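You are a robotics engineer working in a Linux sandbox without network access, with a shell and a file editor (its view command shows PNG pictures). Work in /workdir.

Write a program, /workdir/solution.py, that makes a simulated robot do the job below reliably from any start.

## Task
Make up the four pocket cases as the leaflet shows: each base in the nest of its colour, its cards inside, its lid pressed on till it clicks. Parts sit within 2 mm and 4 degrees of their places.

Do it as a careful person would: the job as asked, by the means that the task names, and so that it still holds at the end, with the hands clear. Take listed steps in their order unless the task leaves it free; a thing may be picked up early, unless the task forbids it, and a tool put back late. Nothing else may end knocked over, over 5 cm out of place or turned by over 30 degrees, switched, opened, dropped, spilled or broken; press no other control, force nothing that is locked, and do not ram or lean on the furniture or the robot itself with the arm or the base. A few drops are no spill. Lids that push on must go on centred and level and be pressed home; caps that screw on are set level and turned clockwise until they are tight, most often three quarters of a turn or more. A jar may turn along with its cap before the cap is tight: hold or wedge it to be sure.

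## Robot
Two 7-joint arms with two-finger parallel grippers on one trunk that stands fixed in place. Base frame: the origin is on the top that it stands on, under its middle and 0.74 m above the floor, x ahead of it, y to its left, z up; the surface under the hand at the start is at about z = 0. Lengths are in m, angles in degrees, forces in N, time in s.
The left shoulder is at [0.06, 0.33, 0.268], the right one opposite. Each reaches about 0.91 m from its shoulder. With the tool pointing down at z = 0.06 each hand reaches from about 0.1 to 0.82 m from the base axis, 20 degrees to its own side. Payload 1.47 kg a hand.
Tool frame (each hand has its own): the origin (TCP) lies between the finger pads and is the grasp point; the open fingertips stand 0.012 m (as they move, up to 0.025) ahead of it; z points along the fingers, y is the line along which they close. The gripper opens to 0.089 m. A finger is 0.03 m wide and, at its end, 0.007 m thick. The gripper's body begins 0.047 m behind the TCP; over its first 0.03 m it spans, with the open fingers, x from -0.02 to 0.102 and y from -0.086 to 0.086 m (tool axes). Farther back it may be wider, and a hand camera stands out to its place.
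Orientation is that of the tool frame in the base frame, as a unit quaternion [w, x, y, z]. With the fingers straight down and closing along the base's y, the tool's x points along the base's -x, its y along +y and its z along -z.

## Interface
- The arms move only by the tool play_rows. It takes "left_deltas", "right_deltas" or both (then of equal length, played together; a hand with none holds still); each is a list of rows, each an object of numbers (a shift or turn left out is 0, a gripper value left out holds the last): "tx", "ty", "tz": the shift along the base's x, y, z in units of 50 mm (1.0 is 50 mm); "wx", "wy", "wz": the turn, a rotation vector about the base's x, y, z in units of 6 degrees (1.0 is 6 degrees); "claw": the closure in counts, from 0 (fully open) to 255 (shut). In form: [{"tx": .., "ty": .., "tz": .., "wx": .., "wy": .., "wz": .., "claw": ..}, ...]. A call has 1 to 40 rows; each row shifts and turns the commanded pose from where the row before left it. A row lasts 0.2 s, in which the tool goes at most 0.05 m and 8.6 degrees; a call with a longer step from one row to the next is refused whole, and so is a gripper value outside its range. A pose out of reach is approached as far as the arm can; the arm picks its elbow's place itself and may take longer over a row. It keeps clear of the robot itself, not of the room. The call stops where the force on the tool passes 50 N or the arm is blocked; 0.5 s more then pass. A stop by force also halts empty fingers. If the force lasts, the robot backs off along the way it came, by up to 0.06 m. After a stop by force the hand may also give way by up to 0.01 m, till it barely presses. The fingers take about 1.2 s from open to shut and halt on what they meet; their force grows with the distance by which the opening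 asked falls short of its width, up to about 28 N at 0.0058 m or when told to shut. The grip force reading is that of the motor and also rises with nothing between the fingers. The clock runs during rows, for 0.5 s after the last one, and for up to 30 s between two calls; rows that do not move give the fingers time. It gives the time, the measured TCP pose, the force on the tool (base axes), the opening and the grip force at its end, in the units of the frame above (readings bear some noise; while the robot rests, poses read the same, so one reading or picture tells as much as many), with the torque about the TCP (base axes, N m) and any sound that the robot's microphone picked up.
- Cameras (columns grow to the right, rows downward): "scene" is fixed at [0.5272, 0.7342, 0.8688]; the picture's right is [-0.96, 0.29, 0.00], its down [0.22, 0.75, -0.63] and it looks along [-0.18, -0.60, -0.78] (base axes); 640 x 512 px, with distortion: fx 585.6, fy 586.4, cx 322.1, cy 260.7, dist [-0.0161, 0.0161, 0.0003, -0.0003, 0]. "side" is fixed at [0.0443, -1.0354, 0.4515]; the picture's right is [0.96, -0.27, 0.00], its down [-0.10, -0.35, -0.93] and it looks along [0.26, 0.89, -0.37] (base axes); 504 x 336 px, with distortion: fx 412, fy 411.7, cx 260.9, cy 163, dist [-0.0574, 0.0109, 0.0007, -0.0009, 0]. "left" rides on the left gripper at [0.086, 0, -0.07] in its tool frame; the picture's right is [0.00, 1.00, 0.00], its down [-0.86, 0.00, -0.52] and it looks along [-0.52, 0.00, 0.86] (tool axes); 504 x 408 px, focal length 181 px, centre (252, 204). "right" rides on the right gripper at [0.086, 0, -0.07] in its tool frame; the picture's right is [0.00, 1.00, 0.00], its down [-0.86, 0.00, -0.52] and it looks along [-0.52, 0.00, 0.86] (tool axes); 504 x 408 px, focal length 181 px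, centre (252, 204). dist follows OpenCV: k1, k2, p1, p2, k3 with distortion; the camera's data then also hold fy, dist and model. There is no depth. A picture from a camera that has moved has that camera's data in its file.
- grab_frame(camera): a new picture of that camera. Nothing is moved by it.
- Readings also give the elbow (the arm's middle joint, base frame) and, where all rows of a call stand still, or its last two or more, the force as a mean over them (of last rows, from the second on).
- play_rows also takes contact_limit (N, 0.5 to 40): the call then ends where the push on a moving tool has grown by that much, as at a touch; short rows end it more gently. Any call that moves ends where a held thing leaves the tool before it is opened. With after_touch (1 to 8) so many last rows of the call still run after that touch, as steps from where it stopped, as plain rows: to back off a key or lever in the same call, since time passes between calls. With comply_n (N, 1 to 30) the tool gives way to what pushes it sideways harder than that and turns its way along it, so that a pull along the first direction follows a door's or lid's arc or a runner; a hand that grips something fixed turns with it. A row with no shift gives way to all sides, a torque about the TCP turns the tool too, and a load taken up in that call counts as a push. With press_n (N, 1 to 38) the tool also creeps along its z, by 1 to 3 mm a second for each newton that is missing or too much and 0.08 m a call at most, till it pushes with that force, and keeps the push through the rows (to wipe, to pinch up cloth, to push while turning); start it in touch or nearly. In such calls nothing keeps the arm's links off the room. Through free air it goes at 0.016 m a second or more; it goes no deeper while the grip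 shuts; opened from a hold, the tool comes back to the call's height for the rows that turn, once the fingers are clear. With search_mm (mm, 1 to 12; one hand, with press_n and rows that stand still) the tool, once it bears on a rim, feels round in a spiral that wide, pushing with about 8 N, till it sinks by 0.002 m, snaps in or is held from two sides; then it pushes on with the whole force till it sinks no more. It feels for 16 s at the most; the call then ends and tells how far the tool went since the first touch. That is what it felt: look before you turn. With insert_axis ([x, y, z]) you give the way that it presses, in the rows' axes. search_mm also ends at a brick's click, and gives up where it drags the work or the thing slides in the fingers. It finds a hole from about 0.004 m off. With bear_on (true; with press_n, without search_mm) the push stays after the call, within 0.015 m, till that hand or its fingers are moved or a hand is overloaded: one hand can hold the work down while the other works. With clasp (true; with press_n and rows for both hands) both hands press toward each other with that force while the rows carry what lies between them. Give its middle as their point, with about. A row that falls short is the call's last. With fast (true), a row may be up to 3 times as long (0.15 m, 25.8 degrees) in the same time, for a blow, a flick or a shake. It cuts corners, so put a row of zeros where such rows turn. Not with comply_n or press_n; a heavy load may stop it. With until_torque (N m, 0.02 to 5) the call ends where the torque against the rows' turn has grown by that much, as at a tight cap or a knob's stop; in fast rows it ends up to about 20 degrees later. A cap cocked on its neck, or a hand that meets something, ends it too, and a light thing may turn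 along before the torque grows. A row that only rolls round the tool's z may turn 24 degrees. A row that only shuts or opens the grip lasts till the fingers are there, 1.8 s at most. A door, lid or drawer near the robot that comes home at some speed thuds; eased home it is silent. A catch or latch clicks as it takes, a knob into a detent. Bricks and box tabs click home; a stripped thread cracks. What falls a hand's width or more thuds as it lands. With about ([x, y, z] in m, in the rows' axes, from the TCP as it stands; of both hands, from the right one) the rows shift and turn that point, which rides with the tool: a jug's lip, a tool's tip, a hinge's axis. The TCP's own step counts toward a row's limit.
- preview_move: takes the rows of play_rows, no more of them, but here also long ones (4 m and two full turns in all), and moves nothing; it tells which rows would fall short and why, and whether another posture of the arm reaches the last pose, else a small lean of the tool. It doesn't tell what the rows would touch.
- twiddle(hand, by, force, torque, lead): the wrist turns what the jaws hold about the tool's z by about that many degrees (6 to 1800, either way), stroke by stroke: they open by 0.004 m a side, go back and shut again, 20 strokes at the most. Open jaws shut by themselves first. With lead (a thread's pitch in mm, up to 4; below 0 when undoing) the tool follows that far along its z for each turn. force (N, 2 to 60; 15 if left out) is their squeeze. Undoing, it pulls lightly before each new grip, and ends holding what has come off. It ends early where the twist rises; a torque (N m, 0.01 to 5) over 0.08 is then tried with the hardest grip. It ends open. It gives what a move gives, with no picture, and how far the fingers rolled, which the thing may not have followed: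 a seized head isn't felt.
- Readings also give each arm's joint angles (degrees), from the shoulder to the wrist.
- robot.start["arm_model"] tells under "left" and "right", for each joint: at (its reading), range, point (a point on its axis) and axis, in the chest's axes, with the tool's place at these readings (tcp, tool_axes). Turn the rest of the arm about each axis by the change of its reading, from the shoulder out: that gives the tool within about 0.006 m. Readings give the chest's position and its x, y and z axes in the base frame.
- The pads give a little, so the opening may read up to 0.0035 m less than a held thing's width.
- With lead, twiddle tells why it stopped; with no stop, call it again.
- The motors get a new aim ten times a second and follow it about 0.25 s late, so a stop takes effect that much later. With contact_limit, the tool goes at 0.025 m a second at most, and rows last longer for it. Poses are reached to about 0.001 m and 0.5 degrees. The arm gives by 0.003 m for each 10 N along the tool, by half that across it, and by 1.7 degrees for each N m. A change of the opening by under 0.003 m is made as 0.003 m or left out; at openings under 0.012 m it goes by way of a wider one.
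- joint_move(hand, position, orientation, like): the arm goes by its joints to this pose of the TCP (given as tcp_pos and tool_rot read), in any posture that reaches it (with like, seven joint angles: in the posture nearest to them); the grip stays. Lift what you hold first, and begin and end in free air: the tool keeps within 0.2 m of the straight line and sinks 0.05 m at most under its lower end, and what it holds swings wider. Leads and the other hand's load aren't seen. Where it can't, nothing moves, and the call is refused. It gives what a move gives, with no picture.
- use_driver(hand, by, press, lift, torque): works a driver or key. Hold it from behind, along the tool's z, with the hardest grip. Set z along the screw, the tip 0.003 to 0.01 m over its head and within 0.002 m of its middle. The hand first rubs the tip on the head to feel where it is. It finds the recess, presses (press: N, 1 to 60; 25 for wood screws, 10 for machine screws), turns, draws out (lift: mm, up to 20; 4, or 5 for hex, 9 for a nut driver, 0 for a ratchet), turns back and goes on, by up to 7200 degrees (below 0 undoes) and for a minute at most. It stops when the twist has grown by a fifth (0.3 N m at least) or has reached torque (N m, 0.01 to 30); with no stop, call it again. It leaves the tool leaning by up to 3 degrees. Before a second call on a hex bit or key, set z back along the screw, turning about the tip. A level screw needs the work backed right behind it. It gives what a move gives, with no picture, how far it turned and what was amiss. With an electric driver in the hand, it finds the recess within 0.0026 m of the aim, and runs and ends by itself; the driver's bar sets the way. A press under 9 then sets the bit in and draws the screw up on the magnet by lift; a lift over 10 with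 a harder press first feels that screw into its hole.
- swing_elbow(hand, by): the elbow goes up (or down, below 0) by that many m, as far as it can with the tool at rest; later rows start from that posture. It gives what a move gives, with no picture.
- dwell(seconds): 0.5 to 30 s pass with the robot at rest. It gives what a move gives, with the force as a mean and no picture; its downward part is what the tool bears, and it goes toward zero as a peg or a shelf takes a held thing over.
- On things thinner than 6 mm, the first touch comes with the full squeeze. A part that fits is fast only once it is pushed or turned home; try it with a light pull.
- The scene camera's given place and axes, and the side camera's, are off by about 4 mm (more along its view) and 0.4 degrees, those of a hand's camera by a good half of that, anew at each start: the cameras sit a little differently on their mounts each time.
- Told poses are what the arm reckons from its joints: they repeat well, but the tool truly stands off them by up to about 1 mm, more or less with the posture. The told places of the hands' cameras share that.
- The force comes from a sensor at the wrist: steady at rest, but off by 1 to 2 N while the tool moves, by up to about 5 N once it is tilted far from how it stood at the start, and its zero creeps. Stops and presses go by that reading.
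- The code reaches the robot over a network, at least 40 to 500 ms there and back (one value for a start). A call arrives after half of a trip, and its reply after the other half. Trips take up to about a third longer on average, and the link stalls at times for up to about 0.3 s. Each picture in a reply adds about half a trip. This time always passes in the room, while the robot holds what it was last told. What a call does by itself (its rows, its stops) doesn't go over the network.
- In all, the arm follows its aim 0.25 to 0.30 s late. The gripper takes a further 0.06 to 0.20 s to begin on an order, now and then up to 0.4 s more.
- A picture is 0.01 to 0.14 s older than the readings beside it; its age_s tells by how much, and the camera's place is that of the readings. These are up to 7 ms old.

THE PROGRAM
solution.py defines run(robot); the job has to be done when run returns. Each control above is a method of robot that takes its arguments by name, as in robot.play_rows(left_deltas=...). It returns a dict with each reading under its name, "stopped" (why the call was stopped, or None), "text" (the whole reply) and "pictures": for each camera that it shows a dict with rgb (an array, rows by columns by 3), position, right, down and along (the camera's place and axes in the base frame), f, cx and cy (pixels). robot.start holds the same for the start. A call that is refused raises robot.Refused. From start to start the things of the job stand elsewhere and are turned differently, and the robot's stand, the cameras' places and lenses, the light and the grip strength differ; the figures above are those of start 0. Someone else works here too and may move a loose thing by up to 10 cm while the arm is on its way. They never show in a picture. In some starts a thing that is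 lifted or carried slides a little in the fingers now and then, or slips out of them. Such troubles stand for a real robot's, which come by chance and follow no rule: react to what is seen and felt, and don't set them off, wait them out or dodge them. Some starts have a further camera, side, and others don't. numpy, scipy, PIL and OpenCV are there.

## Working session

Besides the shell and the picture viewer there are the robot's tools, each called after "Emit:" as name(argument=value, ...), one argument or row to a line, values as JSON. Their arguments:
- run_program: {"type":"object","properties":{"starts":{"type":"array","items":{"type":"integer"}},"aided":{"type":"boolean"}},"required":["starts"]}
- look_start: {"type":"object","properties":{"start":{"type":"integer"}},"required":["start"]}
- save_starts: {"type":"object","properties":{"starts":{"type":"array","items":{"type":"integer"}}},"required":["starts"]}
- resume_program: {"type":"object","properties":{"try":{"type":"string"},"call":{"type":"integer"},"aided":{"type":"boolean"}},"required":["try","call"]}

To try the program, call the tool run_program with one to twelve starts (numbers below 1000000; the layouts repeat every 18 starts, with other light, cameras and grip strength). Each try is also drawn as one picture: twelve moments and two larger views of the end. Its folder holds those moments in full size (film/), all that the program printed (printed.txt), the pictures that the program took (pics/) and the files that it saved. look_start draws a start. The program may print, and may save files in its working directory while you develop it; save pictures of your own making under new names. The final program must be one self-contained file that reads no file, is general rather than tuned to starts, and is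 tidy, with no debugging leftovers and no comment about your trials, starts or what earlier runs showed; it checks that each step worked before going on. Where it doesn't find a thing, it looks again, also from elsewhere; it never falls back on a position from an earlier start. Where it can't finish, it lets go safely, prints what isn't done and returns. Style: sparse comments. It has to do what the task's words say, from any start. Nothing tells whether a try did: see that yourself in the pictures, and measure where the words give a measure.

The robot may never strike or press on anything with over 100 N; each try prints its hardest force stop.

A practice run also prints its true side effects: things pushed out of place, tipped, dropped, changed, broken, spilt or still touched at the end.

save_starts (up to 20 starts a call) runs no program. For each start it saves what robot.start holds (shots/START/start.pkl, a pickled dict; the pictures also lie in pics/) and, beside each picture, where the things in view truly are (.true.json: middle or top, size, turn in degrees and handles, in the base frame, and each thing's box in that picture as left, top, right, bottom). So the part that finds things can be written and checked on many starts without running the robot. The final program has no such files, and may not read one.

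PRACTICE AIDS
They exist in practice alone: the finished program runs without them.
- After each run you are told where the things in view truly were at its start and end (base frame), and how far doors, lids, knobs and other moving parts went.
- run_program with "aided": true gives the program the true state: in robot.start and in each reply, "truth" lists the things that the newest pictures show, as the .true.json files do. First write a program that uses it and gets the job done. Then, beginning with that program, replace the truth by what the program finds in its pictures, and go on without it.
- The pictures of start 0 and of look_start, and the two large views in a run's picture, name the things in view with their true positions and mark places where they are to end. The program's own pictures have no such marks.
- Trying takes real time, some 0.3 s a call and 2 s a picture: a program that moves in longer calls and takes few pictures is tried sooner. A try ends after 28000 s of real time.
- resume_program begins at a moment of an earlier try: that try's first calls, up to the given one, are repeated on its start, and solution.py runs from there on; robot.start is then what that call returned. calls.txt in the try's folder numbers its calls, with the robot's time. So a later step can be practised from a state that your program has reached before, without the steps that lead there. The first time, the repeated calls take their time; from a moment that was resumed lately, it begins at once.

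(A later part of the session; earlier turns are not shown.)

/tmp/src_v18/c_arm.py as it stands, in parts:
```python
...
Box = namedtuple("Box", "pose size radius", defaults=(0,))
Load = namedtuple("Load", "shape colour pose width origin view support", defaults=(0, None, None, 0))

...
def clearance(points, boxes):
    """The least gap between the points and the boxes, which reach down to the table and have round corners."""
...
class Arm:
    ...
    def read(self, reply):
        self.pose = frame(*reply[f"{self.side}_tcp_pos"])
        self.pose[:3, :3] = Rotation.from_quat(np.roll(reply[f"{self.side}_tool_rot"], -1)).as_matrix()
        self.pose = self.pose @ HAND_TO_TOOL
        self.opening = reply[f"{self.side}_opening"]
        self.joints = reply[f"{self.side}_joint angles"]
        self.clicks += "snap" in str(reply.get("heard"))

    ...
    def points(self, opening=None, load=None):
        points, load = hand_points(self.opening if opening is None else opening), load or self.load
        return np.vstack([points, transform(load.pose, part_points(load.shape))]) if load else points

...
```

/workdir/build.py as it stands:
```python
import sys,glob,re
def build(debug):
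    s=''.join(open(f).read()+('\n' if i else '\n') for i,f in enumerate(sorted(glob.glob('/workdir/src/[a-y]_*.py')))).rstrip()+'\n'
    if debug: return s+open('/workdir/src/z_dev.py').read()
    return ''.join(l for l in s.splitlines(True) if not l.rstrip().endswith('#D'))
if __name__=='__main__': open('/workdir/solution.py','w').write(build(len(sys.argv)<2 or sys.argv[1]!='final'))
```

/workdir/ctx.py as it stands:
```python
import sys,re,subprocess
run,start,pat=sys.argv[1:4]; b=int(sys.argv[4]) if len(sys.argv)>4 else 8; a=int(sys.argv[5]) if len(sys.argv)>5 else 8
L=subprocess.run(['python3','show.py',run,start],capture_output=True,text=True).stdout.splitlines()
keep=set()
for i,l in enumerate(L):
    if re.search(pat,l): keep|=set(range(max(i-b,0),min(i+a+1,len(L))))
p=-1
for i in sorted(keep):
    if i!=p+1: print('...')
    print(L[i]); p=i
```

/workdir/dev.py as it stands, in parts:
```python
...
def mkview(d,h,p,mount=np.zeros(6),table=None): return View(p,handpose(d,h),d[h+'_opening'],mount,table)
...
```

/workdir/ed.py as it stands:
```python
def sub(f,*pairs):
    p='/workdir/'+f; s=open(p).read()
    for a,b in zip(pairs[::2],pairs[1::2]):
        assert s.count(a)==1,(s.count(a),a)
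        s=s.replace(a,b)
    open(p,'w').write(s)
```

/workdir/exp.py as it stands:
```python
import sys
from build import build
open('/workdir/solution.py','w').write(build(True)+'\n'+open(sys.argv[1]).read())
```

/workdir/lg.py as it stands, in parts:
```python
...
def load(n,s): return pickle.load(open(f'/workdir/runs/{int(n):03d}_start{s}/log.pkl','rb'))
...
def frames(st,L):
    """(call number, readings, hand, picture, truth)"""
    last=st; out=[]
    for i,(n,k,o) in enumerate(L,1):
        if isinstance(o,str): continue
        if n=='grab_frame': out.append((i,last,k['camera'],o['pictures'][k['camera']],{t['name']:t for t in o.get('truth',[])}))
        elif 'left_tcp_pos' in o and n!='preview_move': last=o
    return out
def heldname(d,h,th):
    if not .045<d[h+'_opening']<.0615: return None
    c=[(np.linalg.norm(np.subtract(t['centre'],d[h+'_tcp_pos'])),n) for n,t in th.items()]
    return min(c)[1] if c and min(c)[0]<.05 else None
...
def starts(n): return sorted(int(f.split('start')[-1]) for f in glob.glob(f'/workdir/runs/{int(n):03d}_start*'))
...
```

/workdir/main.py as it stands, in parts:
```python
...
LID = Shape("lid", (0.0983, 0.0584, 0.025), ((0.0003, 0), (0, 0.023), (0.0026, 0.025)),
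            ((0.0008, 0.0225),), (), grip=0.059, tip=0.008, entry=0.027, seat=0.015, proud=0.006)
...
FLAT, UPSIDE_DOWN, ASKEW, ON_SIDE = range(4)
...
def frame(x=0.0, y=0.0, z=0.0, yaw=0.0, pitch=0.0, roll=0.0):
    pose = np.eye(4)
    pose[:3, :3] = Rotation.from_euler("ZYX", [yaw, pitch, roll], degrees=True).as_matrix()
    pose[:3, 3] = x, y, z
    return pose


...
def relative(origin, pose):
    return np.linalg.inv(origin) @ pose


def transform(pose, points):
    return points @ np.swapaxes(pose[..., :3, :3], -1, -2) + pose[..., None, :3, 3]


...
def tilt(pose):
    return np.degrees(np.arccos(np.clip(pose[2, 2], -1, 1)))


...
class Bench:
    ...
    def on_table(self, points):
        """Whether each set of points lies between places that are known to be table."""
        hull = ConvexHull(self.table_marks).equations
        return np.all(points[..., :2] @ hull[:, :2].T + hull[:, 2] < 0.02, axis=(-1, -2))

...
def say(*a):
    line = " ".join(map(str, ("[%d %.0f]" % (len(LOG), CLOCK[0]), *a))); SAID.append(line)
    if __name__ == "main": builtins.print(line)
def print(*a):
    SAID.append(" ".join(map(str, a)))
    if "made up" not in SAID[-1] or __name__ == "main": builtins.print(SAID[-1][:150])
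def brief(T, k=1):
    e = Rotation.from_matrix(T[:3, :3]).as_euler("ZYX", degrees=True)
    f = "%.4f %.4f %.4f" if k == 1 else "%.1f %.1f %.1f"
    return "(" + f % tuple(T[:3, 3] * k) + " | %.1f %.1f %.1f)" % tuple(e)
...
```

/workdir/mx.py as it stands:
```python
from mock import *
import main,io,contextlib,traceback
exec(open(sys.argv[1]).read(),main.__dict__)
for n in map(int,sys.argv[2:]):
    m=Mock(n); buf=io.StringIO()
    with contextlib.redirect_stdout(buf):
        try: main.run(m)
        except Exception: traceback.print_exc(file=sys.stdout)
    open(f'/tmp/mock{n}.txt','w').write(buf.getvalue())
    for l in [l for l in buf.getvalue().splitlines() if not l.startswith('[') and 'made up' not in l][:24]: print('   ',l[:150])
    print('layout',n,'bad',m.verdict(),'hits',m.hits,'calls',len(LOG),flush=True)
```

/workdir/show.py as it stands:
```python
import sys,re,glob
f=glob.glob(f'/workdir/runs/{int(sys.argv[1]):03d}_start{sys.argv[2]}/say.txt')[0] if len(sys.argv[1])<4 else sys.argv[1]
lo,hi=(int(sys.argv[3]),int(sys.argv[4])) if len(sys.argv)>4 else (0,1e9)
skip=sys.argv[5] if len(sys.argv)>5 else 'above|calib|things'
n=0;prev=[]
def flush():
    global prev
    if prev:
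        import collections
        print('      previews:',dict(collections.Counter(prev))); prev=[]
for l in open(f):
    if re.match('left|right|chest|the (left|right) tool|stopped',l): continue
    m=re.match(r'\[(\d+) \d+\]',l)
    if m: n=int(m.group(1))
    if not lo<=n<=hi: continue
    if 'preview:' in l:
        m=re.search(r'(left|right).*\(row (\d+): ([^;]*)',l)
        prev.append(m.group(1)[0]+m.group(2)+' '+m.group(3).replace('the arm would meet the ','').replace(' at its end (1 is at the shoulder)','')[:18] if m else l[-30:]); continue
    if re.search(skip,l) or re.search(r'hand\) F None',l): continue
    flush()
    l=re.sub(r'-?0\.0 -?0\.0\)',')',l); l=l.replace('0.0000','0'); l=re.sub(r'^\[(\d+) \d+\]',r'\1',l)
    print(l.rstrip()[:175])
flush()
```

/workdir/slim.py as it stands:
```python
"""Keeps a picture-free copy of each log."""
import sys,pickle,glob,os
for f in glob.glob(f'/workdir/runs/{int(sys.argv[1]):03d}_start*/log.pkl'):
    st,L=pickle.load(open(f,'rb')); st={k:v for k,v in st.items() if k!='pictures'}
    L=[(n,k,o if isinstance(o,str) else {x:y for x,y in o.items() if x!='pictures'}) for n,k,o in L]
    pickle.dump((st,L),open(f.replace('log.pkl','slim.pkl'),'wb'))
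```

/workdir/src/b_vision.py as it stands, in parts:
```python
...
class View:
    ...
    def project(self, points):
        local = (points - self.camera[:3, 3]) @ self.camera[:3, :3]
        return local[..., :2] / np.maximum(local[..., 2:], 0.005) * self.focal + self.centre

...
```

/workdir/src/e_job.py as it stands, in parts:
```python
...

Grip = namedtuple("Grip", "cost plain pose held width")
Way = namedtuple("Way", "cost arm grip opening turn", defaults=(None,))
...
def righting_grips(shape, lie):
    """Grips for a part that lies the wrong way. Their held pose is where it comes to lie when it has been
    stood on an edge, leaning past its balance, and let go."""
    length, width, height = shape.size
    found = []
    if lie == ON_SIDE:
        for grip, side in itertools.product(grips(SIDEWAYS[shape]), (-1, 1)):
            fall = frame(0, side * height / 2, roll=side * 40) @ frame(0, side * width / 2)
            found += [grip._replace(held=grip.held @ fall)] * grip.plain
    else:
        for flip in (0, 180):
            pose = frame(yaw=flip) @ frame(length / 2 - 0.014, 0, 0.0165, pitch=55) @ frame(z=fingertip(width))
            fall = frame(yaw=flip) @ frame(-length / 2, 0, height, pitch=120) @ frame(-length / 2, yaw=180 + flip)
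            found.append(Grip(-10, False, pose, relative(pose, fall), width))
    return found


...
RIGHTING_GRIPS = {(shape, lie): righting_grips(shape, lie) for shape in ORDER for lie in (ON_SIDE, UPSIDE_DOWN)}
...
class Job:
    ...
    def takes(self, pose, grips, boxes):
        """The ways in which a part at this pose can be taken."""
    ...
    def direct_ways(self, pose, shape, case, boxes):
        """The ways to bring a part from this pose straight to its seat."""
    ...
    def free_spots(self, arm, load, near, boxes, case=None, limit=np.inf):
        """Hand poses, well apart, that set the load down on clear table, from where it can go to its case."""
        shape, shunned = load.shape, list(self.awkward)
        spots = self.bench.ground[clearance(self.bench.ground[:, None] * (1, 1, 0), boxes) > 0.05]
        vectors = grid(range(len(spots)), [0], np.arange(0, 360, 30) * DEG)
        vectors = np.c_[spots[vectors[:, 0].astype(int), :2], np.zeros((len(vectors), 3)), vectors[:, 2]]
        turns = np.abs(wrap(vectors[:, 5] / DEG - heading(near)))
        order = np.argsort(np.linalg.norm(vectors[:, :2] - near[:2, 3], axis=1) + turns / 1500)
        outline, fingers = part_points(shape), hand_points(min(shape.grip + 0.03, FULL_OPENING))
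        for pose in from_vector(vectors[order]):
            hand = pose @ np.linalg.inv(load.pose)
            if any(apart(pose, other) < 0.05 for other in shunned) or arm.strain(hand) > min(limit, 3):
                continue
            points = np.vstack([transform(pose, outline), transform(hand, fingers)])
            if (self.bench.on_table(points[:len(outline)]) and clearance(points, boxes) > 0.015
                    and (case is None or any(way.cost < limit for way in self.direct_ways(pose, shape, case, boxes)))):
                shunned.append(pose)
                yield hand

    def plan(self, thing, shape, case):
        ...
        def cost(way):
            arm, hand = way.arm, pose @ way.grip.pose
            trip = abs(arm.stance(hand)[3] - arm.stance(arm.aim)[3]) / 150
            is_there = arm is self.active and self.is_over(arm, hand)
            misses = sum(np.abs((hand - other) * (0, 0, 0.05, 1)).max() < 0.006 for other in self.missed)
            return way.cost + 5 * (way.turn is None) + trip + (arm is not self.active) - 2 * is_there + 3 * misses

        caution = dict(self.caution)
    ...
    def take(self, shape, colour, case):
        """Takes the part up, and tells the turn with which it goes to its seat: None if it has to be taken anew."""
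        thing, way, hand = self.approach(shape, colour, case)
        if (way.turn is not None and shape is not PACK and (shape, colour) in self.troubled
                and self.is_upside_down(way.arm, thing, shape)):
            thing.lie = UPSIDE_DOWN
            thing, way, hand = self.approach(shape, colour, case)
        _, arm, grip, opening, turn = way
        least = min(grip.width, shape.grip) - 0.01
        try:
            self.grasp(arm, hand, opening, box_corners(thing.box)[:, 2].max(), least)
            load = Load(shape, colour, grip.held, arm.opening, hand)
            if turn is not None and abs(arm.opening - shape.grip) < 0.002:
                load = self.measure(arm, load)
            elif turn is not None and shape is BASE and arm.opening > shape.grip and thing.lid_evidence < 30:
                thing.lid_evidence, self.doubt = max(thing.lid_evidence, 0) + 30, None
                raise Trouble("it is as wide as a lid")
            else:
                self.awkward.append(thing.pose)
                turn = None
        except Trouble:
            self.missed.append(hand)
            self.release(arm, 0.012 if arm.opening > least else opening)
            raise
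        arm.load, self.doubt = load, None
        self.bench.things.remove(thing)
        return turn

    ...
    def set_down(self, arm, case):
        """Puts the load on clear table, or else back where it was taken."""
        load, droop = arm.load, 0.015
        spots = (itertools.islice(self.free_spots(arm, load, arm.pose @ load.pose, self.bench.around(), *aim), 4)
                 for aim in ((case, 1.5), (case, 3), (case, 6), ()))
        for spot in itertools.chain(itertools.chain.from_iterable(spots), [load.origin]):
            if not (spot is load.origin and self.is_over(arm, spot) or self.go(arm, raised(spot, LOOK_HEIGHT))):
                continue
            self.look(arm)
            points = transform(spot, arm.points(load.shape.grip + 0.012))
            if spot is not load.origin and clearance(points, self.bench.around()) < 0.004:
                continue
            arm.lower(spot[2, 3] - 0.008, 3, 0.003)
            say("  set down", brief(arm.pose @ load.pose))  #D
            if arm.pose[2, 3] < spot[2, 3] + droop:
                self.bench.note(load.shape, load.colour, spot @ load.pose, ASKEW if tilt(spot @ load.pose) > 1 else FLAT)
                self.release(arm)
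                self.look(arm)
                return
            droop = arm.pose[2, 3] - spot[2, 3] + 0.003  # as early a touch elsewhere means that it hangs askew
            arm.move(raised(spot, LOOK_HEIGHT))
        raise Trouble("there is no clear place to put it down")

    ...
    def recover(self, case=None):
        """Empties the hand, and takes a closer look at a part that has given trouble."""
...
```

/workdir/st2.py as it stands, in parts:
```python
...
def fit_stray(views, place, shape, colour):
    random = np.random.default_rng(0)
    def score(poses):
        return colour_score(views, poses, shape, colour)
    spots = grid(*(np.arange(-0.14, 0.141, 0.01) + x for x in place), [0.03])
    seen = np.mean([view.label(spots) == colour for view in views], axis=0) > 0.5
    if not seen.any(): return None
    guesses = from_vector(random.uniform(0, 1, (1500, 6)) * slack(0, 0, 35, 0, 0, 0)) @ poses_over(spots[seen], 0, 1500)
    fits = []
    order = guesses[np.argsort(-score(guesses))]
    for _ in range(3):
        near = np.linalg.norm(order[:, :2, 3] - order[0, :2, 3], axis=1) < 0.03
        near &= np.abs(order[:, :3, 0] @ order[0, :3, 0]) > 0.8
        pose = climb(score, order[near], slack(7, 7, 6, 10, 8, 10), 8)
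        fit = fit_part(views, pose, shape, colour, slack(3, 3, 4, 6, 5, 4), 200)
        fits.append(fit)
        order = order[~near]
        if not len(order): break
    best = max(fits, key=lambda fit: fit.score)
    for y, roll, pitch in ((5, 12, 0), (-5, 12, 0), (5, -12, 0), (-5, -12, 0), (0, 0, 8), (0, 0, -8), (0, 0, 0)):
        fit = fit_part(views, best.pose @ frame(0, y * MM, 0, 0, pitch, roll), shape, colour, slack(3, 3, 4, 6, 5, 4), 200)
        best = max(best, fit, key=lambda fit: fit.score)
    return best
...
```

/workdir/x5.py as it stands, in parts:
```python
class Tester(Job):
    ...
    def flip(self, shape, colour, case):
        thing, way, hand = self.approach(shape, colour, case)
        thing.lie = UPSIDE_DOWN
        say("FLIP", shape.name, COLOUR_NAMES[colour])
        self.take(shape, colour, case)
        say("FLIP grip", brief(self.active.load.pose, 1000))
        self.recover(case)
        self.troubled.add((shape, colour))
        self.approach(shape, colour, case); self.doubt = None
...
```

```bash
cd /workdir; cat /tmp/m1.txt | head; grep -A12 "FLIP [blc]\|TUMBLE" /tmp/mock0.txt | grep -v preview | cut -c1-170 | head -70
```

```text
    MOCK drop green pocket case base
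    MOCK drop teal card pack
    MOCK flip blue pocket case lid edge z -0.0080 tilt 120
    MOCK flip blue pocket case lid edge z -0.0079 tilt 120
    MOCK drop red pocket case lid
layout 0 bad [] hits 0 calls 413
[49 62] FLIP base blue
[50 62] plan left (0.0862 0.1919 0.0002 | 103.1 -0.0 0.0) grip (-16.6 0.0 32.4 | 0.0 -15.0 0.0) 0.075 turn None ev -10.5 w 3.8 [-78.39   0.22 181.54]
[53 63] plan left (0.0861 0.1918 0.0002 | 103.2 -0.0 0.0) grip (-16.6 0.0 32.4 | 0.0 -15.0 0.0) 0.075 turn None ev -15.7 w 3.8 [-78.41   0.22 181.56]
[58 68] FLIP grip (7.7 0.0 -35.6 | 0.0 15.0 0.0)
[62 73]     left force changed None [0.21   0.1333 0.0325] [0, 0, 0]
[62 73]   set down (0.2100 0.1500 0.0001 | 90.0 -0.0 -0.1)
[66 75] plan left (0.2101 0.1631 0.0002 | 90.1 -0.0 0.0) grip (0.0 0.0 29.3 | 0.0 0.0 0.0) 0.075 turn 0 ev -8.4 w 4.1 [-48.03   0.22 138.09]
[69 76] == base blue
[70 76] plan left (0.2101 0.1633 0.0001 | 90.1 -0.0 0.0) grip (0.0 0.0 29.3 | 0.0 0.0 0.0) 0.075 turn 0 ev -15.8 w 4.5 [-47.99   0.22 138.1 ]
[76 81]   felt 0.0090
[82 86]   in hand 0.0550 (-0.0 -0.1 0.1 | 0.1 -0.0 -0.0) sup 0.66 sc 0.71
[84 90]   hover jig (0.0 -0.2 -0.2 | -0.0 -0.0 -0.0) part (-0.2 -0.0 0.3 | 0.1 -0.1 0.0) [0.74 0.72]
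[86 93]     left force changed None [ 0.4202 -0.1023  0.0394] [0, 0, 0]
--
[100 112] TUMBLE base green (0.1735 0.0734 0.0658 | -60.1 -0.1 -68.0)
MOCK drop green pocket case base
[111 126]   stray (0.1497 0.0596 -0.0002 | 119.9 -0.0 0.8) score 0.90 sup 0.75
[111 126]   side (0.1420 0.0527 -0.0374 | -61.5 -4.4 -34.8) score 0.61 sup 0.44
[111 126] == base green
[112 126] plan left (0.1495 0.0597 0.0001 | 119.8 0.0 -0.0) grip (-11.0 0.0 29.3 | 0.0 0.0 0.0) 0.075 turn 180 ev -12.2 w 3.6 [-71.26   0.3  191.09]
[117 135]   felt 0.0090
[123 140]   in hand 0.0550 (-0.1 -0.1 0.1 | 0.1 -0.1 -0.0) sup 0.70 sc 0.69
[125 143]   hover jig (0.1 0.2 -0.1 | -0.0 0.0 -0.0) part (-0.1 0.0 0.2 | -0.0 -0.1 0.0) [0.74 0.69]
[127 146]     left force changed None [0.3068 0.0019 0.0394] [0, 0, 0]
[127 146]   down [0. 0.] (-0.0 -0.0 0.4 | -0.0 0.1 -0.0)
[130 147] == base black
[132 152] plan right (0.3181 -0.2541 0.0001 | -14.0 -0.0 -0.0) grip (0.0 0.0 29.3 | 180.0 0.0 0.0) 0.075 turn 0 ev -3.6 w 1.9 [ 16.38   0.27 149.63]
--
[178 200] FLIP card pack yellow
[179 200] plan right (0.4641 -0.2599 0.0001 | 24.1 -0.0 0.0) grip (0.0 0.0 37.1 | 180.0 0.0 0.0) 0.066 turn None ev 0.0 w 5.5 [  9.84   0.41 194.29]
[182 201] plan right (0.4641 -0.2599 0.0001 | 24.2 0.0 0.0) grip (0.0 0.0 37.1 | 180.0 0.0 0.0) 0.066 turn None ev 0.0 w 5.6 [  9.84   0.41 194.32]
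[187 205] FLIP grip (-0.0 -0.0 -37.1 | -180.0 0.0 0.0)
[191 210]     right force changed None [ 0.42   -0.3     0.0372] [0, 0, 0]
[191 210]   set down (0.4200 -0.3000 0.0001 | 30.0 0.0 0.0)
[195 211] plan right (0.4199 -0.2999 0.0001 | 30.2 0.0 0.0) grip (0.0 0.0 37.1 | 180.0 0.0 0.0) 0.066 turn 0 ev 0.0 w 5.5 [  4.78   0.36 205.42]
[197 212] == card pack blue
[198 212] plan right (0.4200 -0.2998 0.0001 | 30.1 0.0 -0.0) grip (0.0 0.0 37.1 | 180.0 0.0 0.0) 0.066 turn 0 ev 0.0 w 5.5 [  4.79   0.36 205.35]
[204 216]   in hand 0.0500 (-0.0 0.1 -0.1 | 0.1 0.0 -0.0) sup 0.98 sc 0.74
[206 218]   hover jig (-0.3 -0.1 -0.2 | -0.0 -0.0 -0.0) part (0.0 0.0 0.0 | 0.0 0.0 0.0) [0.98 0.99]
[208 222]     right force changed None [ 0.4197 -0.1025  0.0517] [0, 0, 0]
[208 222]   down [0. 0.] (-0.0 0.0 0.1 | 0.0 0.1 0.0)
--
[221 233] TUMBLE card pack teal (0.3299 0.1628 0.0688 | -120.1 -0.1 -68.0)
MOCK drop teal card pack
[232 245]   stray (0.2997 0.1799 -0.0000 | 59.8 -0.3 0.0) score 1.02 sup 0.95
[232 245]   side (0.2995 0.1802 -0.0240 | 59.8 -0.5 17.7) score 0.69 sup 0.45
[232 245] == card pack black
[233 245] plan right (0.2999 0.1797 0.0001 | 59.8 -0.0 0.0) grip (0.0 0.0 37.1 | 180.0 0.0 0.0) 0.066 turn 0 ev 0.0 w 4.2 [ 64.79   0.56 174.97]
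[239 250]   in hand 0.0500 (0.1 0.1 -0.1 | 0.1 -0.0 -0.0) sup 0.97 sc 0.80
[241 253]   hover jig (-0.4 0.2 -0.1 | 0.0 -0.0 -0.0) part (0.1 -0.0 0.1 | 0.0 -0.1 -0.0) [0.98 0.98]
[243 257]     right force changed None [ 0.2956 -0.1022  0.0518] [0, 0, 0]
[243 257]   down [0. 0.] (-0.0 -0.0 0.2 | 0.1 -0.0 0.0)
[246 259] == card pack red
[248 264] plan left (0.2702 0.4553 0.0001 | 155.6 -0.0 -0.0) grip (0.0 0.0 37.1 | 180.0 0.0 0.0) 0.066 turn 0 ev 0.0 w 2.1 [ 30.8    0.24 304.83]
[254 269]   in hand 0.0500 (0.0 0.1 -0.1 | 0.1 -0.0 0.0) sup 0.98 sc 0.81
--
[282 302] FLIP lid blue
[283 302] plan left (0.4873 0.1779 0.0002 | 165.2 -0.0 -0.0) grip (52.4 0.0 28.6 | 0.0 55.0 0.0) 0.074 turn None ev 26.7 w 5.4 [-25.65   0.2  190.83]
[286 305] plan left (0.4869 0.1781 0.0002 | 165.0 0.0 -0.0) grip (52.4 0.0 28.6 | 0.0 55.0 0.0) 0.074 turn None ev 40.1 w 5.1 [-25.47   0.2  190.51]
[292 309] FLIP grip (-76.1 0.0 -40.8 | 180.0 -65.0 0.0)
[296 320]   set down (0.4200 0.1801 -0.0080 | 30.1 -0.0 0.0)
MOCK flip blue pocket case lid edge z -0.0080 tilt 120
[300 321] plan left (0.4200 0.1800 0.0000 | 30.0 0.0 0.0) grip (0.0 0.0 29.0 | 180.0 0.0 0.0) 0.074 turn 0 ev 2.2 w 1.5 [-22.62   0.39 232.62]
[302 324] == lid blue
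[303 324] plan left (0.4202 0.1802 0.0002 | 30.1 0.0 -0.0) grip (0.0 0.0 29.0 | 180.0 0.0 0.0) 0.074 turn 0 ev 18.1 w 5.7 [-22.59   0.39 232.73]
[308 329]   felt 0.0089
[311 330] plan left (0.4202 0.1802 0.0002 | 30.2 0.0 -0.0) grip (-52.4 0.0 28.6 | 180.0 55.0 0.0) 0.074 turn None ev 33.9 w 5.8 [-63.28   0.31 273.44]
[314 333] plan left (0.4197 0.1798 0.0002 | 30.1 -0.0 -0.0) grip (-52.4 0.0 28.6 | 180.0 55.0 0.0) 0.074 turn None ev 45.8 w 5.1 [-63.39   0.31 273.46]
[319 337] == lid blue
--
```

```bash
cd /workdir; cat > /tmp/e7.py <<'EOF'
import sys; sys.path.insert(0,'/workdir')
from ed import sub
sub('src/c_arm.py','''"shape colour pose width origin view support", defaults=(0, None, None, 0))''','''"shape colour pose width origin lie view support", defaults=(0, None, FLAT, None, 0))''')
sub('src/e_job.py','''"cost plain pose held width")''','''"cost plain pose held width rights", defaults=(False,))''',
'''grip._replace(held=grip.held @ fall)]''','''grip._replace(held=grip.held @ fall, rights=True)]''',
'''            fall = frame(yaw=flip) @ frame(-length / 2, 0, height, pitch=120) @ frame(-length / 2, yaw=180 + flip)
            found.append(Grip(-10, False, pose, relative(pose, fall), width))
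''','''            edge = frame(yaw=flip) @ frame(-length / 2, 0, height, pitch=120 if shape is LID else 113)
            found.append(Grip(0, False, pose, relative(pose, edge @ frame(-length / 2, yaw=180 + flip)), width, True))
''',
'''            return way.cost + 5 * (way.turn is None) + trip + (arm is not self.active) - 2 * is_there + 3 * misses
''','''            purpose = 5 * (way.turn is None) - 10 * way.grip.rights
            return way.cost + purpose + trip + (arm is not self.active) - 2 * is_there + 3 * misses
''',
'''            if (self.bench.on_table(points[:len(outline)]) and clearance(points, boxes) > 0.015
                    and (case is None or any(way.cost < limit for way in self.direct_ways(pose, shape, case, boxes)))):
''','''            onward = (self.direct_ways(pose, shape, case, boxes) if load.lie == FLAT
                      else self.takes(pose, RIGHTING_GRIPS[shape, load.lie], boxes))
            if (self.bench.on_table(points[:len(outline)]) and clearance(points, boxes) > 0.015
                    and (case is None or any(way.cost < limit for way in onward))):
''',
'''            load = Load(shape, colour, grip.held, arm.opening, hand)
''','''            load = Load(shape, colour, grip.held, arm.opening, hand, FLAT if grip.rights or thing.stray else thing.lie)
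''',
'''ASKEW if tilt(spot @ load.pose) > 1 else FLAT)''','''ASKEW if tilt(spot @ load.pose) > 1 else load.lie)''')
s=open('/workdir/x5.py').read()
s=s.replace('''        self.take(shape, colour, case)
        say("FLIP grip", brief(self.active.load.pose, 1000))
        self.recover(case)
''','''        for _ in range(3):
            self.take(shape, colour, case)
            say("FLIP grip", brief(self.active.load.pose, 1000)); lie = self.active.load.lie
            self.recover(case)
            if lie == FLAT: break
''')
open('/workdir/x5.py','w').write(s)
EOF
python3 /tmp/e7.py; python3 -c "import dev"; (OMP_NUM_THREADS=1 timeout -s INT 500 python3 mx.py x5.py 0 > /tmp/m1.txt 2>&1 &  OMP_NUM_THREADS=1 timeout -s INT 500 python3 mx.py x5.py 2 > /tmp/m2.txt 2>&1; wait); cat /tmp/m1.txt /tmp/m2.txt | grep -v "MOCK drop" | tail -50 | cut -c1-150; grep -h "FLIP\|real time" /tmp/mock0.txt /tmp/mock2.txt
```

```text
    MOCK flip blue pocket case base edge z -0.0078 tilt 113
    MOCK flip blue pocket case base edge z -0.0079 tilt 113
    MOCK flip yellow card pack edge z -0.0115 tilt 113
    MOCK flip blue pocket case lid edge z -0.0080 tilt 120
    MOCK flip blue pocket case lid edge z -0.0079 tilt 120
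layout 0 bad ['yellow card pack'] hits 0 calls 455
    MOCK flip black pocket case base edge z -0.0080 tilt 113
    MOCK flip black pocket case base edge z -0.0080 tilt 113
    MOCK fell short right (0.1201 0.1274 0.0985 | -0.0 0.1 68.0)
    test the right arm didn't get there
    MOCK flip white card pack edge z -0.0115 tilt 113
    MOCK flip black pocket case lid edge z -0.0079 tilt 120
    MOCK flip black pocket case lid edge z -0.0078 tilt 120
    MOCK hand hits left (0.1811 0.4508 0.0656 | -164.0 -5.6 68.7) [10]
layout 2 bad ['white card pack'] hits 1 calls 482
[49 62] FLIP base blue
[58 68] FLIP grip (7.7 0.0 -35.6 | 0.0 15.0 0.0)
[75 91] FLIP grip (-74.9 -0.0 -48.2 | -0.0 58.0 -0.0)
[203 255] FLIP card pack yellow
[212 260] FLIP grip (-0.0 -0.0 -37.1 | -180.0 0.0 0.0)
[228 273] FLIP grip (-71.9 0.0 -43.5 | -0.0 58.0 -0.0)
[323 386] FLIP lid blue
[333 393] FLIP grip (-76.1 0.0 -40.8 | 180.0 -65.0 0.0)
[455 540] real time 148 cpu 104
[43 61] FLIP base black
[52 66] FLIP grip (0.0 0.0 -29.3 | 0.0 0.0 0.0)
[70 93] FLIP grip (-74.9 -0.0 -48.2 | -0.0 58.0 -0.0)
[208 268] FLIP card pack white
[217 273] FLIP grip (-0.0 -0.0 -37.1 | -180.0 0.0 0.0)
[233 287] FLIP grip (-71.9 0.0 -43.5 | -0.0 58.0 -0.0)
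[331 399] FLIP lid black
[341 406] FLIP grip (-76.1 -0.0 -40.8 | -0.0 65.0 -0.0)
[482 568] real time 141 cpu 96
```

```bash
cd /workdir; python3 exp.py x5.py; rm -rf /tmp/src_v19; cp -r src /tmp/src_v19
```

```text
(no output)
```

Emit:
run_program(
  starts=[0,4,5,9,12,16],
  aided=true,
)

```text
start 0: the program ran to its end; ended at 997 s after 559 calls; force stops 1, the hardest at 50 N; side effects: none; picture: runs/020_start0/film.png
truly, at the start (base frame, m): red pocket case base middle [0.146, -0.161, 0.009], turned -124.0 degrees; white card pack middle [0.271, 0.457, 0.011], turned 65.0 degrees; blue pocket case base middle [0.086, 0.192, 0.009], turned 13.0 degrees; yellow card pack middle [0.464, -0.26, 0.011], turned -66.0 degrees; green pocket case base middle [0.159, 0.057, 0.009], turned 57.0 degrees; pink card pack middle [0.231, -0.361, 0.011], turned 118.0 degrees; black pocket case base middle [0.318, -0.255, 0.009], turned -104.0 degrees; teal card pack middle [0.346, 0.183, 0.011], turned -12.0 degrees; red pocket case lid middle [0.282, -0.489, 0.013], turned -172.0 degrees; blue pocket case lid middle [0.487, 0.178, 0.013], turned -105.0 degrees; green pocket case lid middle [0.347, 0.341, 0.013], turned -69.0 degrees; black pocket case lid middle [0.513, -0.466, 0.013], turned 13.0 degrees; leaflet middle [0.658, -0.081, 0.133], turned -90.0 degrees
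truly, at the end (base frame, m): red pocket case base middle [0.417, 0.002, 0.018], turned -90.0 degrees; white card pack middle [0.417, 0.002, 0.025], turned -90.0 degrees; blue pocket case base middle [0.417, -0.102, 0.018], turned 90.0 degrees; yellow card pack middle [0.417, -0.102, 0.025], turned 90.0 degrees; green pocket case base middle [0.293, 0.002, 0.018], turned 90.0 degrees; pink card pack middle [0.294, 0.002, 0.025], turned -90.0 degrees; black pocket case base middle [0.293, -0.102, 0.018], turned -90.0 degrees; teal card pack middle [0.293, -0.101, 0.025], turned -90.0 degrees; red pocket case lid middle [0.417, 0.002, 0.027], turned -90.0 degrees; blue pocket case lid middle [0.417, -0.102, 0.027], turned -90.0 degrees; green pocket case lid middle [0.293, 0.002, 0.027], turned -90.0 degrees; black pocket case lid middle [0.293, -0.102, 0.027], turned 90.0 degrees
blue lid: the left arm didn't get there
black lid: it slipped out of the fingers

start 4: the program ran to its end; ended at 1214 s after 717 calls; force stops 2, the hardest at 50 N; side effects: none; picture: runs/020_start4/film.png
truly, at the start (base frame, m): red pocket case base middle [0.286, -0.354, 0.009], turned 102.0 degrees; white card pack middle [0.318, 0.182, 0.011], turned 50.0 degrees; blue pocket case base middle [0.148, -0.002, 0.009], turned -128.0 degrees; yellow card pack middle [0.425, -0.515, 0.011], turned -92.0 degrees; green pocket case base middle [0.43, 0.057, 0.009], turned 156.0 degrees; pink card pack middle [0.252, -0.46, 0.011], turned -85.0 degrees; black pocket case base middle [0.443, -0.343, 0.009], turned -177.0 degrees; teal card pack middle [0.357, 0.304, 0.011], turned -25.0 degrees; red pocket case lid middle [0.333, -0.624, 0.013], turned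 -164.0 degrees; blue pocket case lid middle [0.59, 0.26, 0.013], turned -125.0 degrees; green pocket case lid middle [0.143, 0.145, 0.013], turned 32.0 degrees; black pocket case lid middle [0.455, -0.673, 0.013], turned 7.0 degrees; leaflet middle [0.618, -0.14, 0.133], turned -95.0 degrees
truly, at the end (base frame, m): red pocket case base middle [0.417, -0.098, 0.018], turned 90.0 degrees; white card pack middle [0.418, -0.097, 0.025], turned -90.0 degrees; blue pocket case base middle [0.417, -0.203, 0.018], turned -90.0 degrees; yellow card pack middle [0.417, -0.202, 0.025], turned 90.0 degrees; green pocket case base middle [0.293, -0.099, 0.018], turned 90.0 degrees; pink card pack middle [0.293, -0.099, 0.025], turned -90.0 degrees; black pocket case base middle [0.293, -0.202, 0.018], turned -90.0 degrees; teal card pack middle [0.293, -0.202, 0.025], turned -90.0 degrees; red pocket case lid middle [0.417, -0.098, 0.027], turned -90.0 degrees; blue pocket case lid middle [0.417, -0.203, 0.027], turned 90.0 degrees; green pocket case lid middle [0.293, -0.099, 0.027], turned 90.0 degrees; black pocket case lid middle [0.293, -0.202, 0.027], turned 90.0 degrees
blue base: it is as wide as a lid
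blue base: the left arm didn't get there
blue base: it slipped out of the fingers
blue base: it is as wide as a lid
green base: it has shifted in the fingers
yellow card pack: it didn't go in
yellow card pack: it slipped out of the fingers
teal card pack: it slipped out of the fingers
red lid: the right arm didn't get there

start 5: the program ran to its end; ended at 1086 s after 692 calls; force stops 1, the hardest at 50 N; side effects: none; picture: runs/020_start5/film.png
truly, at the start (base frame, m): red pocket case base middle [0.34, -0.379, 0.009], turned -176.0 degrees; white card pack middle [0.311, 0.09, 0.011], turned -12.0 degrees; blue pocket case base middle [0.17, -0.073, 0.009], turned -5.0 degrees; yellow card pack middle [0.263, -0.634, 0.011], turned 31.0 degrees; green pocket case base middle [0.414, 0.058, 0.009], turned 156.0 degrees; pink card pack middle [0.425, -0.659, 0.011], turned 47.0 degrees; black pocket case base middle [0.466, -0.313, 0.009], turned 50.0 degrees; teal card pack middle [0.162, 0.088, 0.011], turned 14.0 degrees; red pocket case lid middle [0.122, -0.45, 0.013], turned 131.0 degrees; blue pocket case lid middle [0.458, 0.227, 0.013], turned 42.0 degrees; green pocket case lid middle [0.241, 0.27, 0.013], turned -6.0 degrees; black pocket case lid middle [0.427, -0.469, 0.013], turned 2.0 degrees; leaflet middle [0.645, -0.149, 0.133], turned -92.0 degrees
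truly, at the end (base frame, m): red pocket case base middle [0.417, -0.098, 0.018], turned -90.0 degrees; white card pack middle [0.417, -0.098, 0.025], turned -90.0 degrees; blue pocket case base middle [0.417, -0.203, 0.018], turned -90.0 degrees; yellow card pack middle [0.418, -0.203, 0.025], turned -90.0 degrees; green pocket case base middle [0.293, -0.098, 0.018], turned 90.0 degrees; pink card pack middle [0.294, -0.098, 0.025], turned -90.0 degrees; black pocket case base middle [0.293, -0.202, 0.018], turned 90.0 degrees; teal card pack middle [0.293, -0.202, 0.025], turned -90.0 degrees; red pocket case lid middle [0.417, -0.098, 0.027], turned -90.0 degrees; blue pocket case lid middle [0.417, -0.203, 0.027], turned 90.0 degrees; green pocket case lid middle [0.293, -0.098, 0.027], turned -90.0 degrees; black pocket case lid middle [0.293, -0.202, 0.027], turned 90.0 degrees
test it slipped out of the fingers
blue base: the fingers didn't shut on it
yellow card pack: it slipped out of the fingers
yellow card pack: it slipped out of the fingers
test it slipped out of the fingers
test the right arm didn't get there
black lid: the fingers met something
green lid: the fingers met something
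green lid: the right arm didn't get there

start 9: the program ran to its end; ended at 882 s after 537 calls; force stops 0; side effects: none; picture: runs/020_start9/film.png
truly, at the start (base frame, m): red pocket case base middle [0.193, -0.207, 0.009], turned 69.0 degrees; white card pack middle [0.429, 0.276, 0.011], turned 142.0 degrees; blue pocket case base middle [0.198, 0.108, 0.009], turned -58.0 degrees; yellow card pack middle [0.315, -0.364, 0.011], turned 71.0 degrees; green pocket case base middle [0.441, 0.143, 0.009], turned -123.0 degrees; pink card pack middle [0.158, -0.067, 0.011], turned -50.0 degrees; black pocket case base middle [0.415, -0.224, 0.009], turned -80.0 degrees; teal card pack middle [0.218, 0.288, 0.011], turned -111.0 degrees; red pocket case lid middle [0.356, -0.489, 0.013], turned 143.0 degrees; blue pocket case lid middle [0.423, 0.445, 0.013], turned 145.0 degrees; green pocket case lid middle [0.298, 0.483, 0.013], turned 8.0 degrees; black pocket case lid middle [0.541, -0.375, 0.013], turned -120.0 degrees; leaflet middle [0.649, 0.016, 0.133], turned -86.0 degrees
truly, at the end (base frame, m): red pocket case base middle [0.417, 0.003, 0.018], turned -90.0 degrees; white card pack middle [0.418, 0.003, 0.025], turned -90.0 degrees; blue pocket case base middle [0.418, -0.102, 0.018], turned -90.0 degrees; yellow card pack middle [0.418, -0.102, 0.025], turned -90.0 degrees; green pocket case base middle [0.293, 0.002, 0.018], turned -90.0 degrees; pink card pack middle [0.294, 0.002, 0.025], turned 90.0 degrees; black pocket case base middle [0.294, -0.101, 0.018], turned -90.0 degrees; teal card pack middle [0.294, -0.101, 0.025], turned -90.0 degrees; red pocket case lid middle [0.417, 0.003, 0.027], turned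 -90.0 degrees; blue pocket case lid middle [0.418, -0.102, 0.027], turned 90.0 degrees; green pocket case lid middle [0.293, 0.002, 0.027], turned -90.0 degrees; black pocket case lid middle [0.294, -0.101, 0.027], turned -90.0 degrees

start 12: the program ran to its end; ended at 841 s after 509 calls; force stops 0; side effects: none; picture: runs/020_start12/film.png
truly, at the start (base frame, m): red pocket case base middle [0.556, -0.323, 0.009], turned -89.0 degrees; white card pack middle [0.428, 0.365, 0.011], turned 174.0 degrees; blue pocket case base middle [0.163, 0.165, 0.009], turned 140.0 degrees; yellow card pack middle [0.304, -0.035, 0.011], turned -26.0 degrees; green pocket case base middle [0.29, 0.435, 0.009], turned -166.0 degrees; pink card pack middle [0.124, 0.022, 0.011], turned -53.0 degrees; black pocket case base middle [0.439, -0.083, 0.009], turned -33.0 degrees; teal card pack middle [0.198, 0.473, 0.011], turned 174.0 degrees; red pocket case lid middle [0.104, -0.193, 0.013], turned -172.0 degrees; blue pocket case lid middle [0.423, 0.524, 0.013], turned -64.0 degrees; green pocket case lid middle [0.362, 0.629, 0.013], turned 101.0 degrees; black pocket case lid middle [0.302, -0.179, 0.013], turned 112.0 degrees; leaflet middle [0.64, 0.12, 0.133], turned -92.0 degrees
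truly, at the end (base frame, m): red pocket case base middle [0.417, 0.202, 0.018], turned 90.0 degrees; white card pack middle [0.418, 0.201, 0.025], turned -90.0 degrees; blue pocket case base middle [0.417, 0.098, 0.018], turned -90.0 degrees; yellow card pack middle [0.418, 0.098, 0.025], turned -90.0 degrees; green pocket case base middle [0.293, 0.202, 0.018], turned 90.0 degrees; pink card pack middle [0.293, 0.201, 0.025], turned 90.0 degrees; black pocket case base middle [0.293, 0.097, 0.018], turned -90.0 degrees; teal card pack middle [0.294, 0.097, 0.025], turned -90.0 degrees; red pocket case lid middle [0.417, 0.202, 0.027], turned -90.0 degrees; blue pocket case lid middle [0.417, 0.098, 0.027], turned -90.0 degrees; green pocket case lid middle [0.293, 0.202, 0.027], turned 90.0 degrees; black pocket case lid middle [0.293, 0.097, 0.027], turned 90.0 degrees

start 16: the program ran to its end; ended at 803 s after 534 calls; force stops 0; side effects: none; picture: runs/020_start16/film.png
truly, at the start (base frame, m): red pocket case base middle [0.108, 0.077, 0.009], turned -98.0 degrees; white card pack middle [0.459, 0.482, 0.011], turned -113.0 degrees; blue pocket case base middle [0.239, 0.306, 0.009], turned 73.0 degrees; yellow card pack middle [0.291, -0.313, 0.011], turned 121.0 degrees; green pocket case base middle [0.429, 0.343, 0.009], turned 8.0 degrees; pink card pack middle [0.292, -0.158, 0.011], turned 161.0 degrees; black pocket case base middle [0.44, -0.096, 0.009], turned -126.0 degrees; teal card pack middle [0.337, 0.446, 0.011], turned -17.0 degrees; red pocket case lid middle [0.154, -0.2, 0.013], turned -148.0 degrees; blue pocket case lid middle [0.436, 0.638, 0.013], turned 36.0 degrees; green pocket case lid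 middle [0.185, 0.507, 0.013], turned -137.0 degrees; black pocket case lid middle [0.472, -0.316, 0.013], turned 168.0 degrees; leaflet middle [0.638, 0.276, 0.133], turned -93.0 degrees
truly, at the end (base frame, m): red pocket case base middle [0.417, 0.202, 0.018], turned -90.0 degrees; white card pack middle [0.418, 0.202, 0.025], turned 90.0 degrees; blue pocket case base middle [0.417, 0.098, 0.018], turned 90.0 degrees; yellow card pack middle [0.417, 0.098, 0.025], turned -90.0 degrees; green pocket case base middle [0.293, 0.202, 0.018], turned -90.0 degrees; pink card pack middle [0.293, 0.201, 0.025], turned -90.0 degrees; black pocket case base middle [0.293, 0.098, 0.018], turned -90.0 degrees; teal card pack middle [0.293, 0.098, 0.025], turned -90.0 degrees; red pocket case lid middle [0.417, 0.202, 0.027], turned -90.0 degrees; blue pocket case lid middle [0.417, 0.098, 0.027], turned -90.0 degrees; green pocket case lid middle [0.293, 0.202, 0.027], turned 90.0 degrees; black pocket case lid middle [0.293, 0.098, 0.027], turned -90.0 degrees
blue base: the fingers didn't shut on it
test the left arm didn't get there
```

```bash
cd /workdir; python3 slim.py 20 > /dev/null; for s in 0 4 5; do echo "#### $s"; python3 ctx.py 20 $s "50 N|passed|blocked" 5 3 | grep -v lookout | cut -c1-230; done; grep -h "felt" runs/020*/say.txt | awk '{print $4}' | sort -n | tr '\n' ' '
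```

```text
#### 0
...
389 plan left (0.4200 0.1809 -0.0002 | 120.1 ) grip (52.4 0.0 28.6 | 0.0 55.0 0.0) 0.074 turn None ev 17.9 w 3.8 [ 17.07   0.24 103.05]
394 == lid blue
398   set down (0.3599 0.1806 -0.0003 | -60.0 0.2 0.2)
403 plan left (0.3600 0.1800 0 | -60.0 ) grip (0.0 0.0 29.0 | 180.0 ) 0.074 turn 0 ev 2.2 w 1.5 [-26.57   0.34 146.57]
408   felt 0.0250
411     left stopped in row 2 (left hand): the force on the tool passed its limit at 50 N (the readings are from after the stop); the commanded pose is now the measured one No
blue lid: the left arm didn't get there
414 == lid blue
423   stray (0.3513 0.1794 0.0001 | 121.7 -0.7 -0.8) score 0.94 sup 0.79
#### 4
...
98 plan right (0.1399 -0.0707 0 | -120.5 ) grip (0.0 0.0 29.3 | 0.0 ) 0.075 turn 180 ev 0.1 w 1.7 [ 72.87   0.27 166.67]
blue base: it is as wide as a lid
107 == base blue
111 plan left (0.5914 0.2566 0 | 144.8 ) grip (0.0 0.0 29.3 | 0.0 ) 0.075 turn 180 ev 1.8 w 1.5 [ -7.86   0.54 152.61]
117   felt 0.0255
120     left stopped in row 2 (left hand): the force on the tool passed its limit at 50 N (the readings are from after the stop); the commanded pose is now the measured one No
blue base: the left arm didn't get there
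123 == base blue
132   stray (0.5890 0.2588 0.0052 | -36.2 -0.4 2.1) score 0.76 sup 0.39
...
646   stray (0.4005 -0.5665 0.0009 | 124.8 0.6 0.9) score 0.84 sup 0.61
646   side (0.4153 -0.5599 -0.0152 | 124.0 -0.7 -37.0) score 0.62 sup 0.61
646 == lid red
647 plan right (0.4008 -0.5668 0.0002 | 124.6 ) grip (0.0 0.0 29.0 | 0.0 ) 0.074 turn 180 ev 2.7 w 2.7 [-34.79   0.41 159.42]
652   felt 0.0254
655     right stopped in row 2 (right hand): the force on the tool passed its limit at 50 N (the readings are from after the stop); the commanded pose is now the measured one 
red lid: the right arm didn't get there
658 == lid red
667   stray (0.3903 -0.5737 0.0002 | -55.1 0.8 -0.1) score 0.84 sup 0.68
#### 5
...
607 == lid green
616   stray (0.2434 0.2358 0.0006 | 63.2 -0.4 0.2) score 0.89 sup 0.80
616   side (0.2304 0.2429 -0.0344 | -117.1 0.6 1.9) score 0.70 sup 0.72
617 plan right (0.2429 0.2360 0 | -116.6 ) grip (0.0 0.0 29.0 | 0.0 ) 0.074 turn 180 ev 8.7 w 3.4 [ 72.09   0.59 171.27]
623   felt 0.0255
626     right stopped in row 2 (right hand): the force on the tool passed its limit at 50 N (the readings are from after the stop); the commanded pose is now the measured one 
green lid: the right arm didn't get there
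629 == lid green
640   stray (0.2433 0.2365 0.0005 | 63.6 -0.4 0.5) score 0.89 sup 0.86
0.0082 0.0085 0.0085 0.0086 0.0086 0.0087 0.0088 0.0088 0.0089 0.0090 0.0091 0.0091 0.0092 0.0093 0.0094 0.0094 0.0095 0.0097 0.0166 0.0168 0.0170 0.0171 0.0172 0.0173 0.0178 0.0248 0.0248 0.0250 0.0251 0.0251 0.0251 0.0251 0.0254 0.0254 0.0254 0.0255 0.0255 0.0255 0.0255 0.0256 0.0256 0.0257 0.0257 
```

```bash
cd /workdir; cat > /tmp/fl.py <<'EOF'
import sys; sys.path.insert(0,'/workdir')
from lg import *
import re
n=int(sys.argv[1])
for s in starts(n):
    st,L=load(n,s); F=frames(st,L); txt=open(f'/workdir/runs/{n:03d}_start{s}/say.txt').read()
    for m in re.finditer(r'\[(\d+) \d+\] (FLIP|TUMBLE) (base|card pack|lid) (\w+)',txt):
        name=m.group(4)+(' card pack' if m.group(3)=='card pack' else ' pocket case '+m.group(3)); prev=None; out=[]
        for i,d,h,p,t in F:
            if i>=int(m.group(1))-3 and name in t:
                c=t[name]
                if prev is None or abs(c['tilt']-prev)>4: out.append(f"{i}:{c['tilt']}°z{c['centre'][2]*1000:.0f}"); prev=c['tilt']
        print(s,m.group(1),m.group(2),name.replace('pocket case ',''),' '.join(out))
EOF
python3 /tmp/fl.py 20
```

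```text
0 64 FLIP blue base 63:0°z9
0 141 TUMBLE black base 138:0°z9
0 228 FLIP yellow card pack 225:0°z11 256:111°z88 260:180°z11
0 294 TUMBLE teal card pack 291:0°z11
0 354 FLIP blue lid 354:0°z13 369:120°z95 374:180°z13 397:60°z95 402:0°z13
0 460 TUMBLE red lid 457:0°z13
4 46 FLIP blue base 46:0°z9 67:118°z96 73:180°z9 210:67°z95 216:0°z9
4 252 TUMBLE black base 249:0°z9
4 341 FLIP yellow card pack 338:0°z11 358:113°z91 364:180°z11 413:166°z31 428:179°z57
4 459 TUMBLE white card pack 456:0°z11
4 549 FLIP blue lid 549:0°z13 561:120°z93 566:180°z13 591:60°z94 595:0°z13
4 633 TUMBLE red lid 630:0°z13
5 54 FLIP blue base 53:0°z9 129:14°z20 142:23°z19 153:110°z93 158:180°z9 183:65°z92 188:0°z9
5 218 TUMBLE black base 215:0°z9
5 337 FLIP teal card pack 337:0°z11
5 385 TUMBLE white card pack 382:0°z11
5 475 FLIP black lid 475:0°z13 487:120°z89 493:180°z13 518:60°z94 524:0°z13
5 583 TUMBLE green lid 580:0°z13
9 61 FLIP green base 58:0°z9 95:113°z93 99:180°z9 131:67°z93 137:0°z9
9 170 TUMBLE red base 167:0°z9
9 248 FLIP pink card pack 245:0°z11 284:113°z91 290:180°z11
9 323 TUMBLE teal card pack 329:0°z11
9 388 FLIP blue lid 388:0°z13 403:120°z94 409:180°z13 432:60°z94 438:0°z13
9 476 TUMBLE black lid 473:0°z13
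12 51 FLIP red base 51:0°z9 63:113°z92 68:180°z9 91:67°z94 95:0°z9
12 206 FLIP pink card pack 206:0°z11 238:113°z90 244:180°z11
12 276 TUMBLE white card pack 281:0°z11
12 344 FLIP green lid 344:0°z13 356:120°z95 361:180°z13 414:60°z94 420:0°z13
16 50 FLIP black base 47:0°z9 66:113°z94 71:180°z9 94:67°z94 99:0°z9
16 269 FLIP white card pack 269:0°z11 281:113°z90 286:180°z11
16 318 TUMBLE pink card pack 315:0°z11
16 391 FLIP green lid 390:0°z13 407:120°z95 413:180°z13 438:60°z94 444:0°z13
16 480 TUMBLE blue lid 477:0°z13
```

```bash
cd /workdir; cat > /tmp/pk.py <<'EOF'
import sys; sys.path.insert(0,'/workdir')
from lg import *
ims=[]
for s,name in ((0,'yellow'),(9,'pink'),(16,'white'),(5,'teal')):
    st,L=load(20,s); F=frames(st,L)
    for want in (0,180):
        best=None
        for i,d,h,p,t in F:
            c=t.get(name+' card pack')
            if c and c['tilt']==want and c['centre'][2]<.012 and d[h+'_opening']>.06:
                r=np.linalg.norm(np.subtract(c['centre'],d[h+'_tcp_pos']))
                if best is None or r<best[0]: best=(r,d,h,p,c)
        if not best: ims.append(np.zeros((250,450,3),'u1')); continue
        r,d,h,p,c=best; v=mkview(d,h,p); T=frame(*c['centre'][:2],0,c['yaw']+90)
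        g=np.dstack(np.meshgrid(np.linspace(-.054,.054,450),np.linspace(.03,-.03,250),[.022]))
        u=v.project(transform(T,g.reshape(-1,3))).reshape(250,450,2).astype('f4')
        ims.append(cv2.remap(v.rgb[:,:,::-1].astype('u1'),u,None,cv2.INTER_CUBIC))
cv2.imwrite('/workdir/a.png',np.vstack([np.hstack(ims[i:i+2]) for i in range(0,8,2)]))
EOF
python3 /tmp/pk.py
```

```text
(no output)
```

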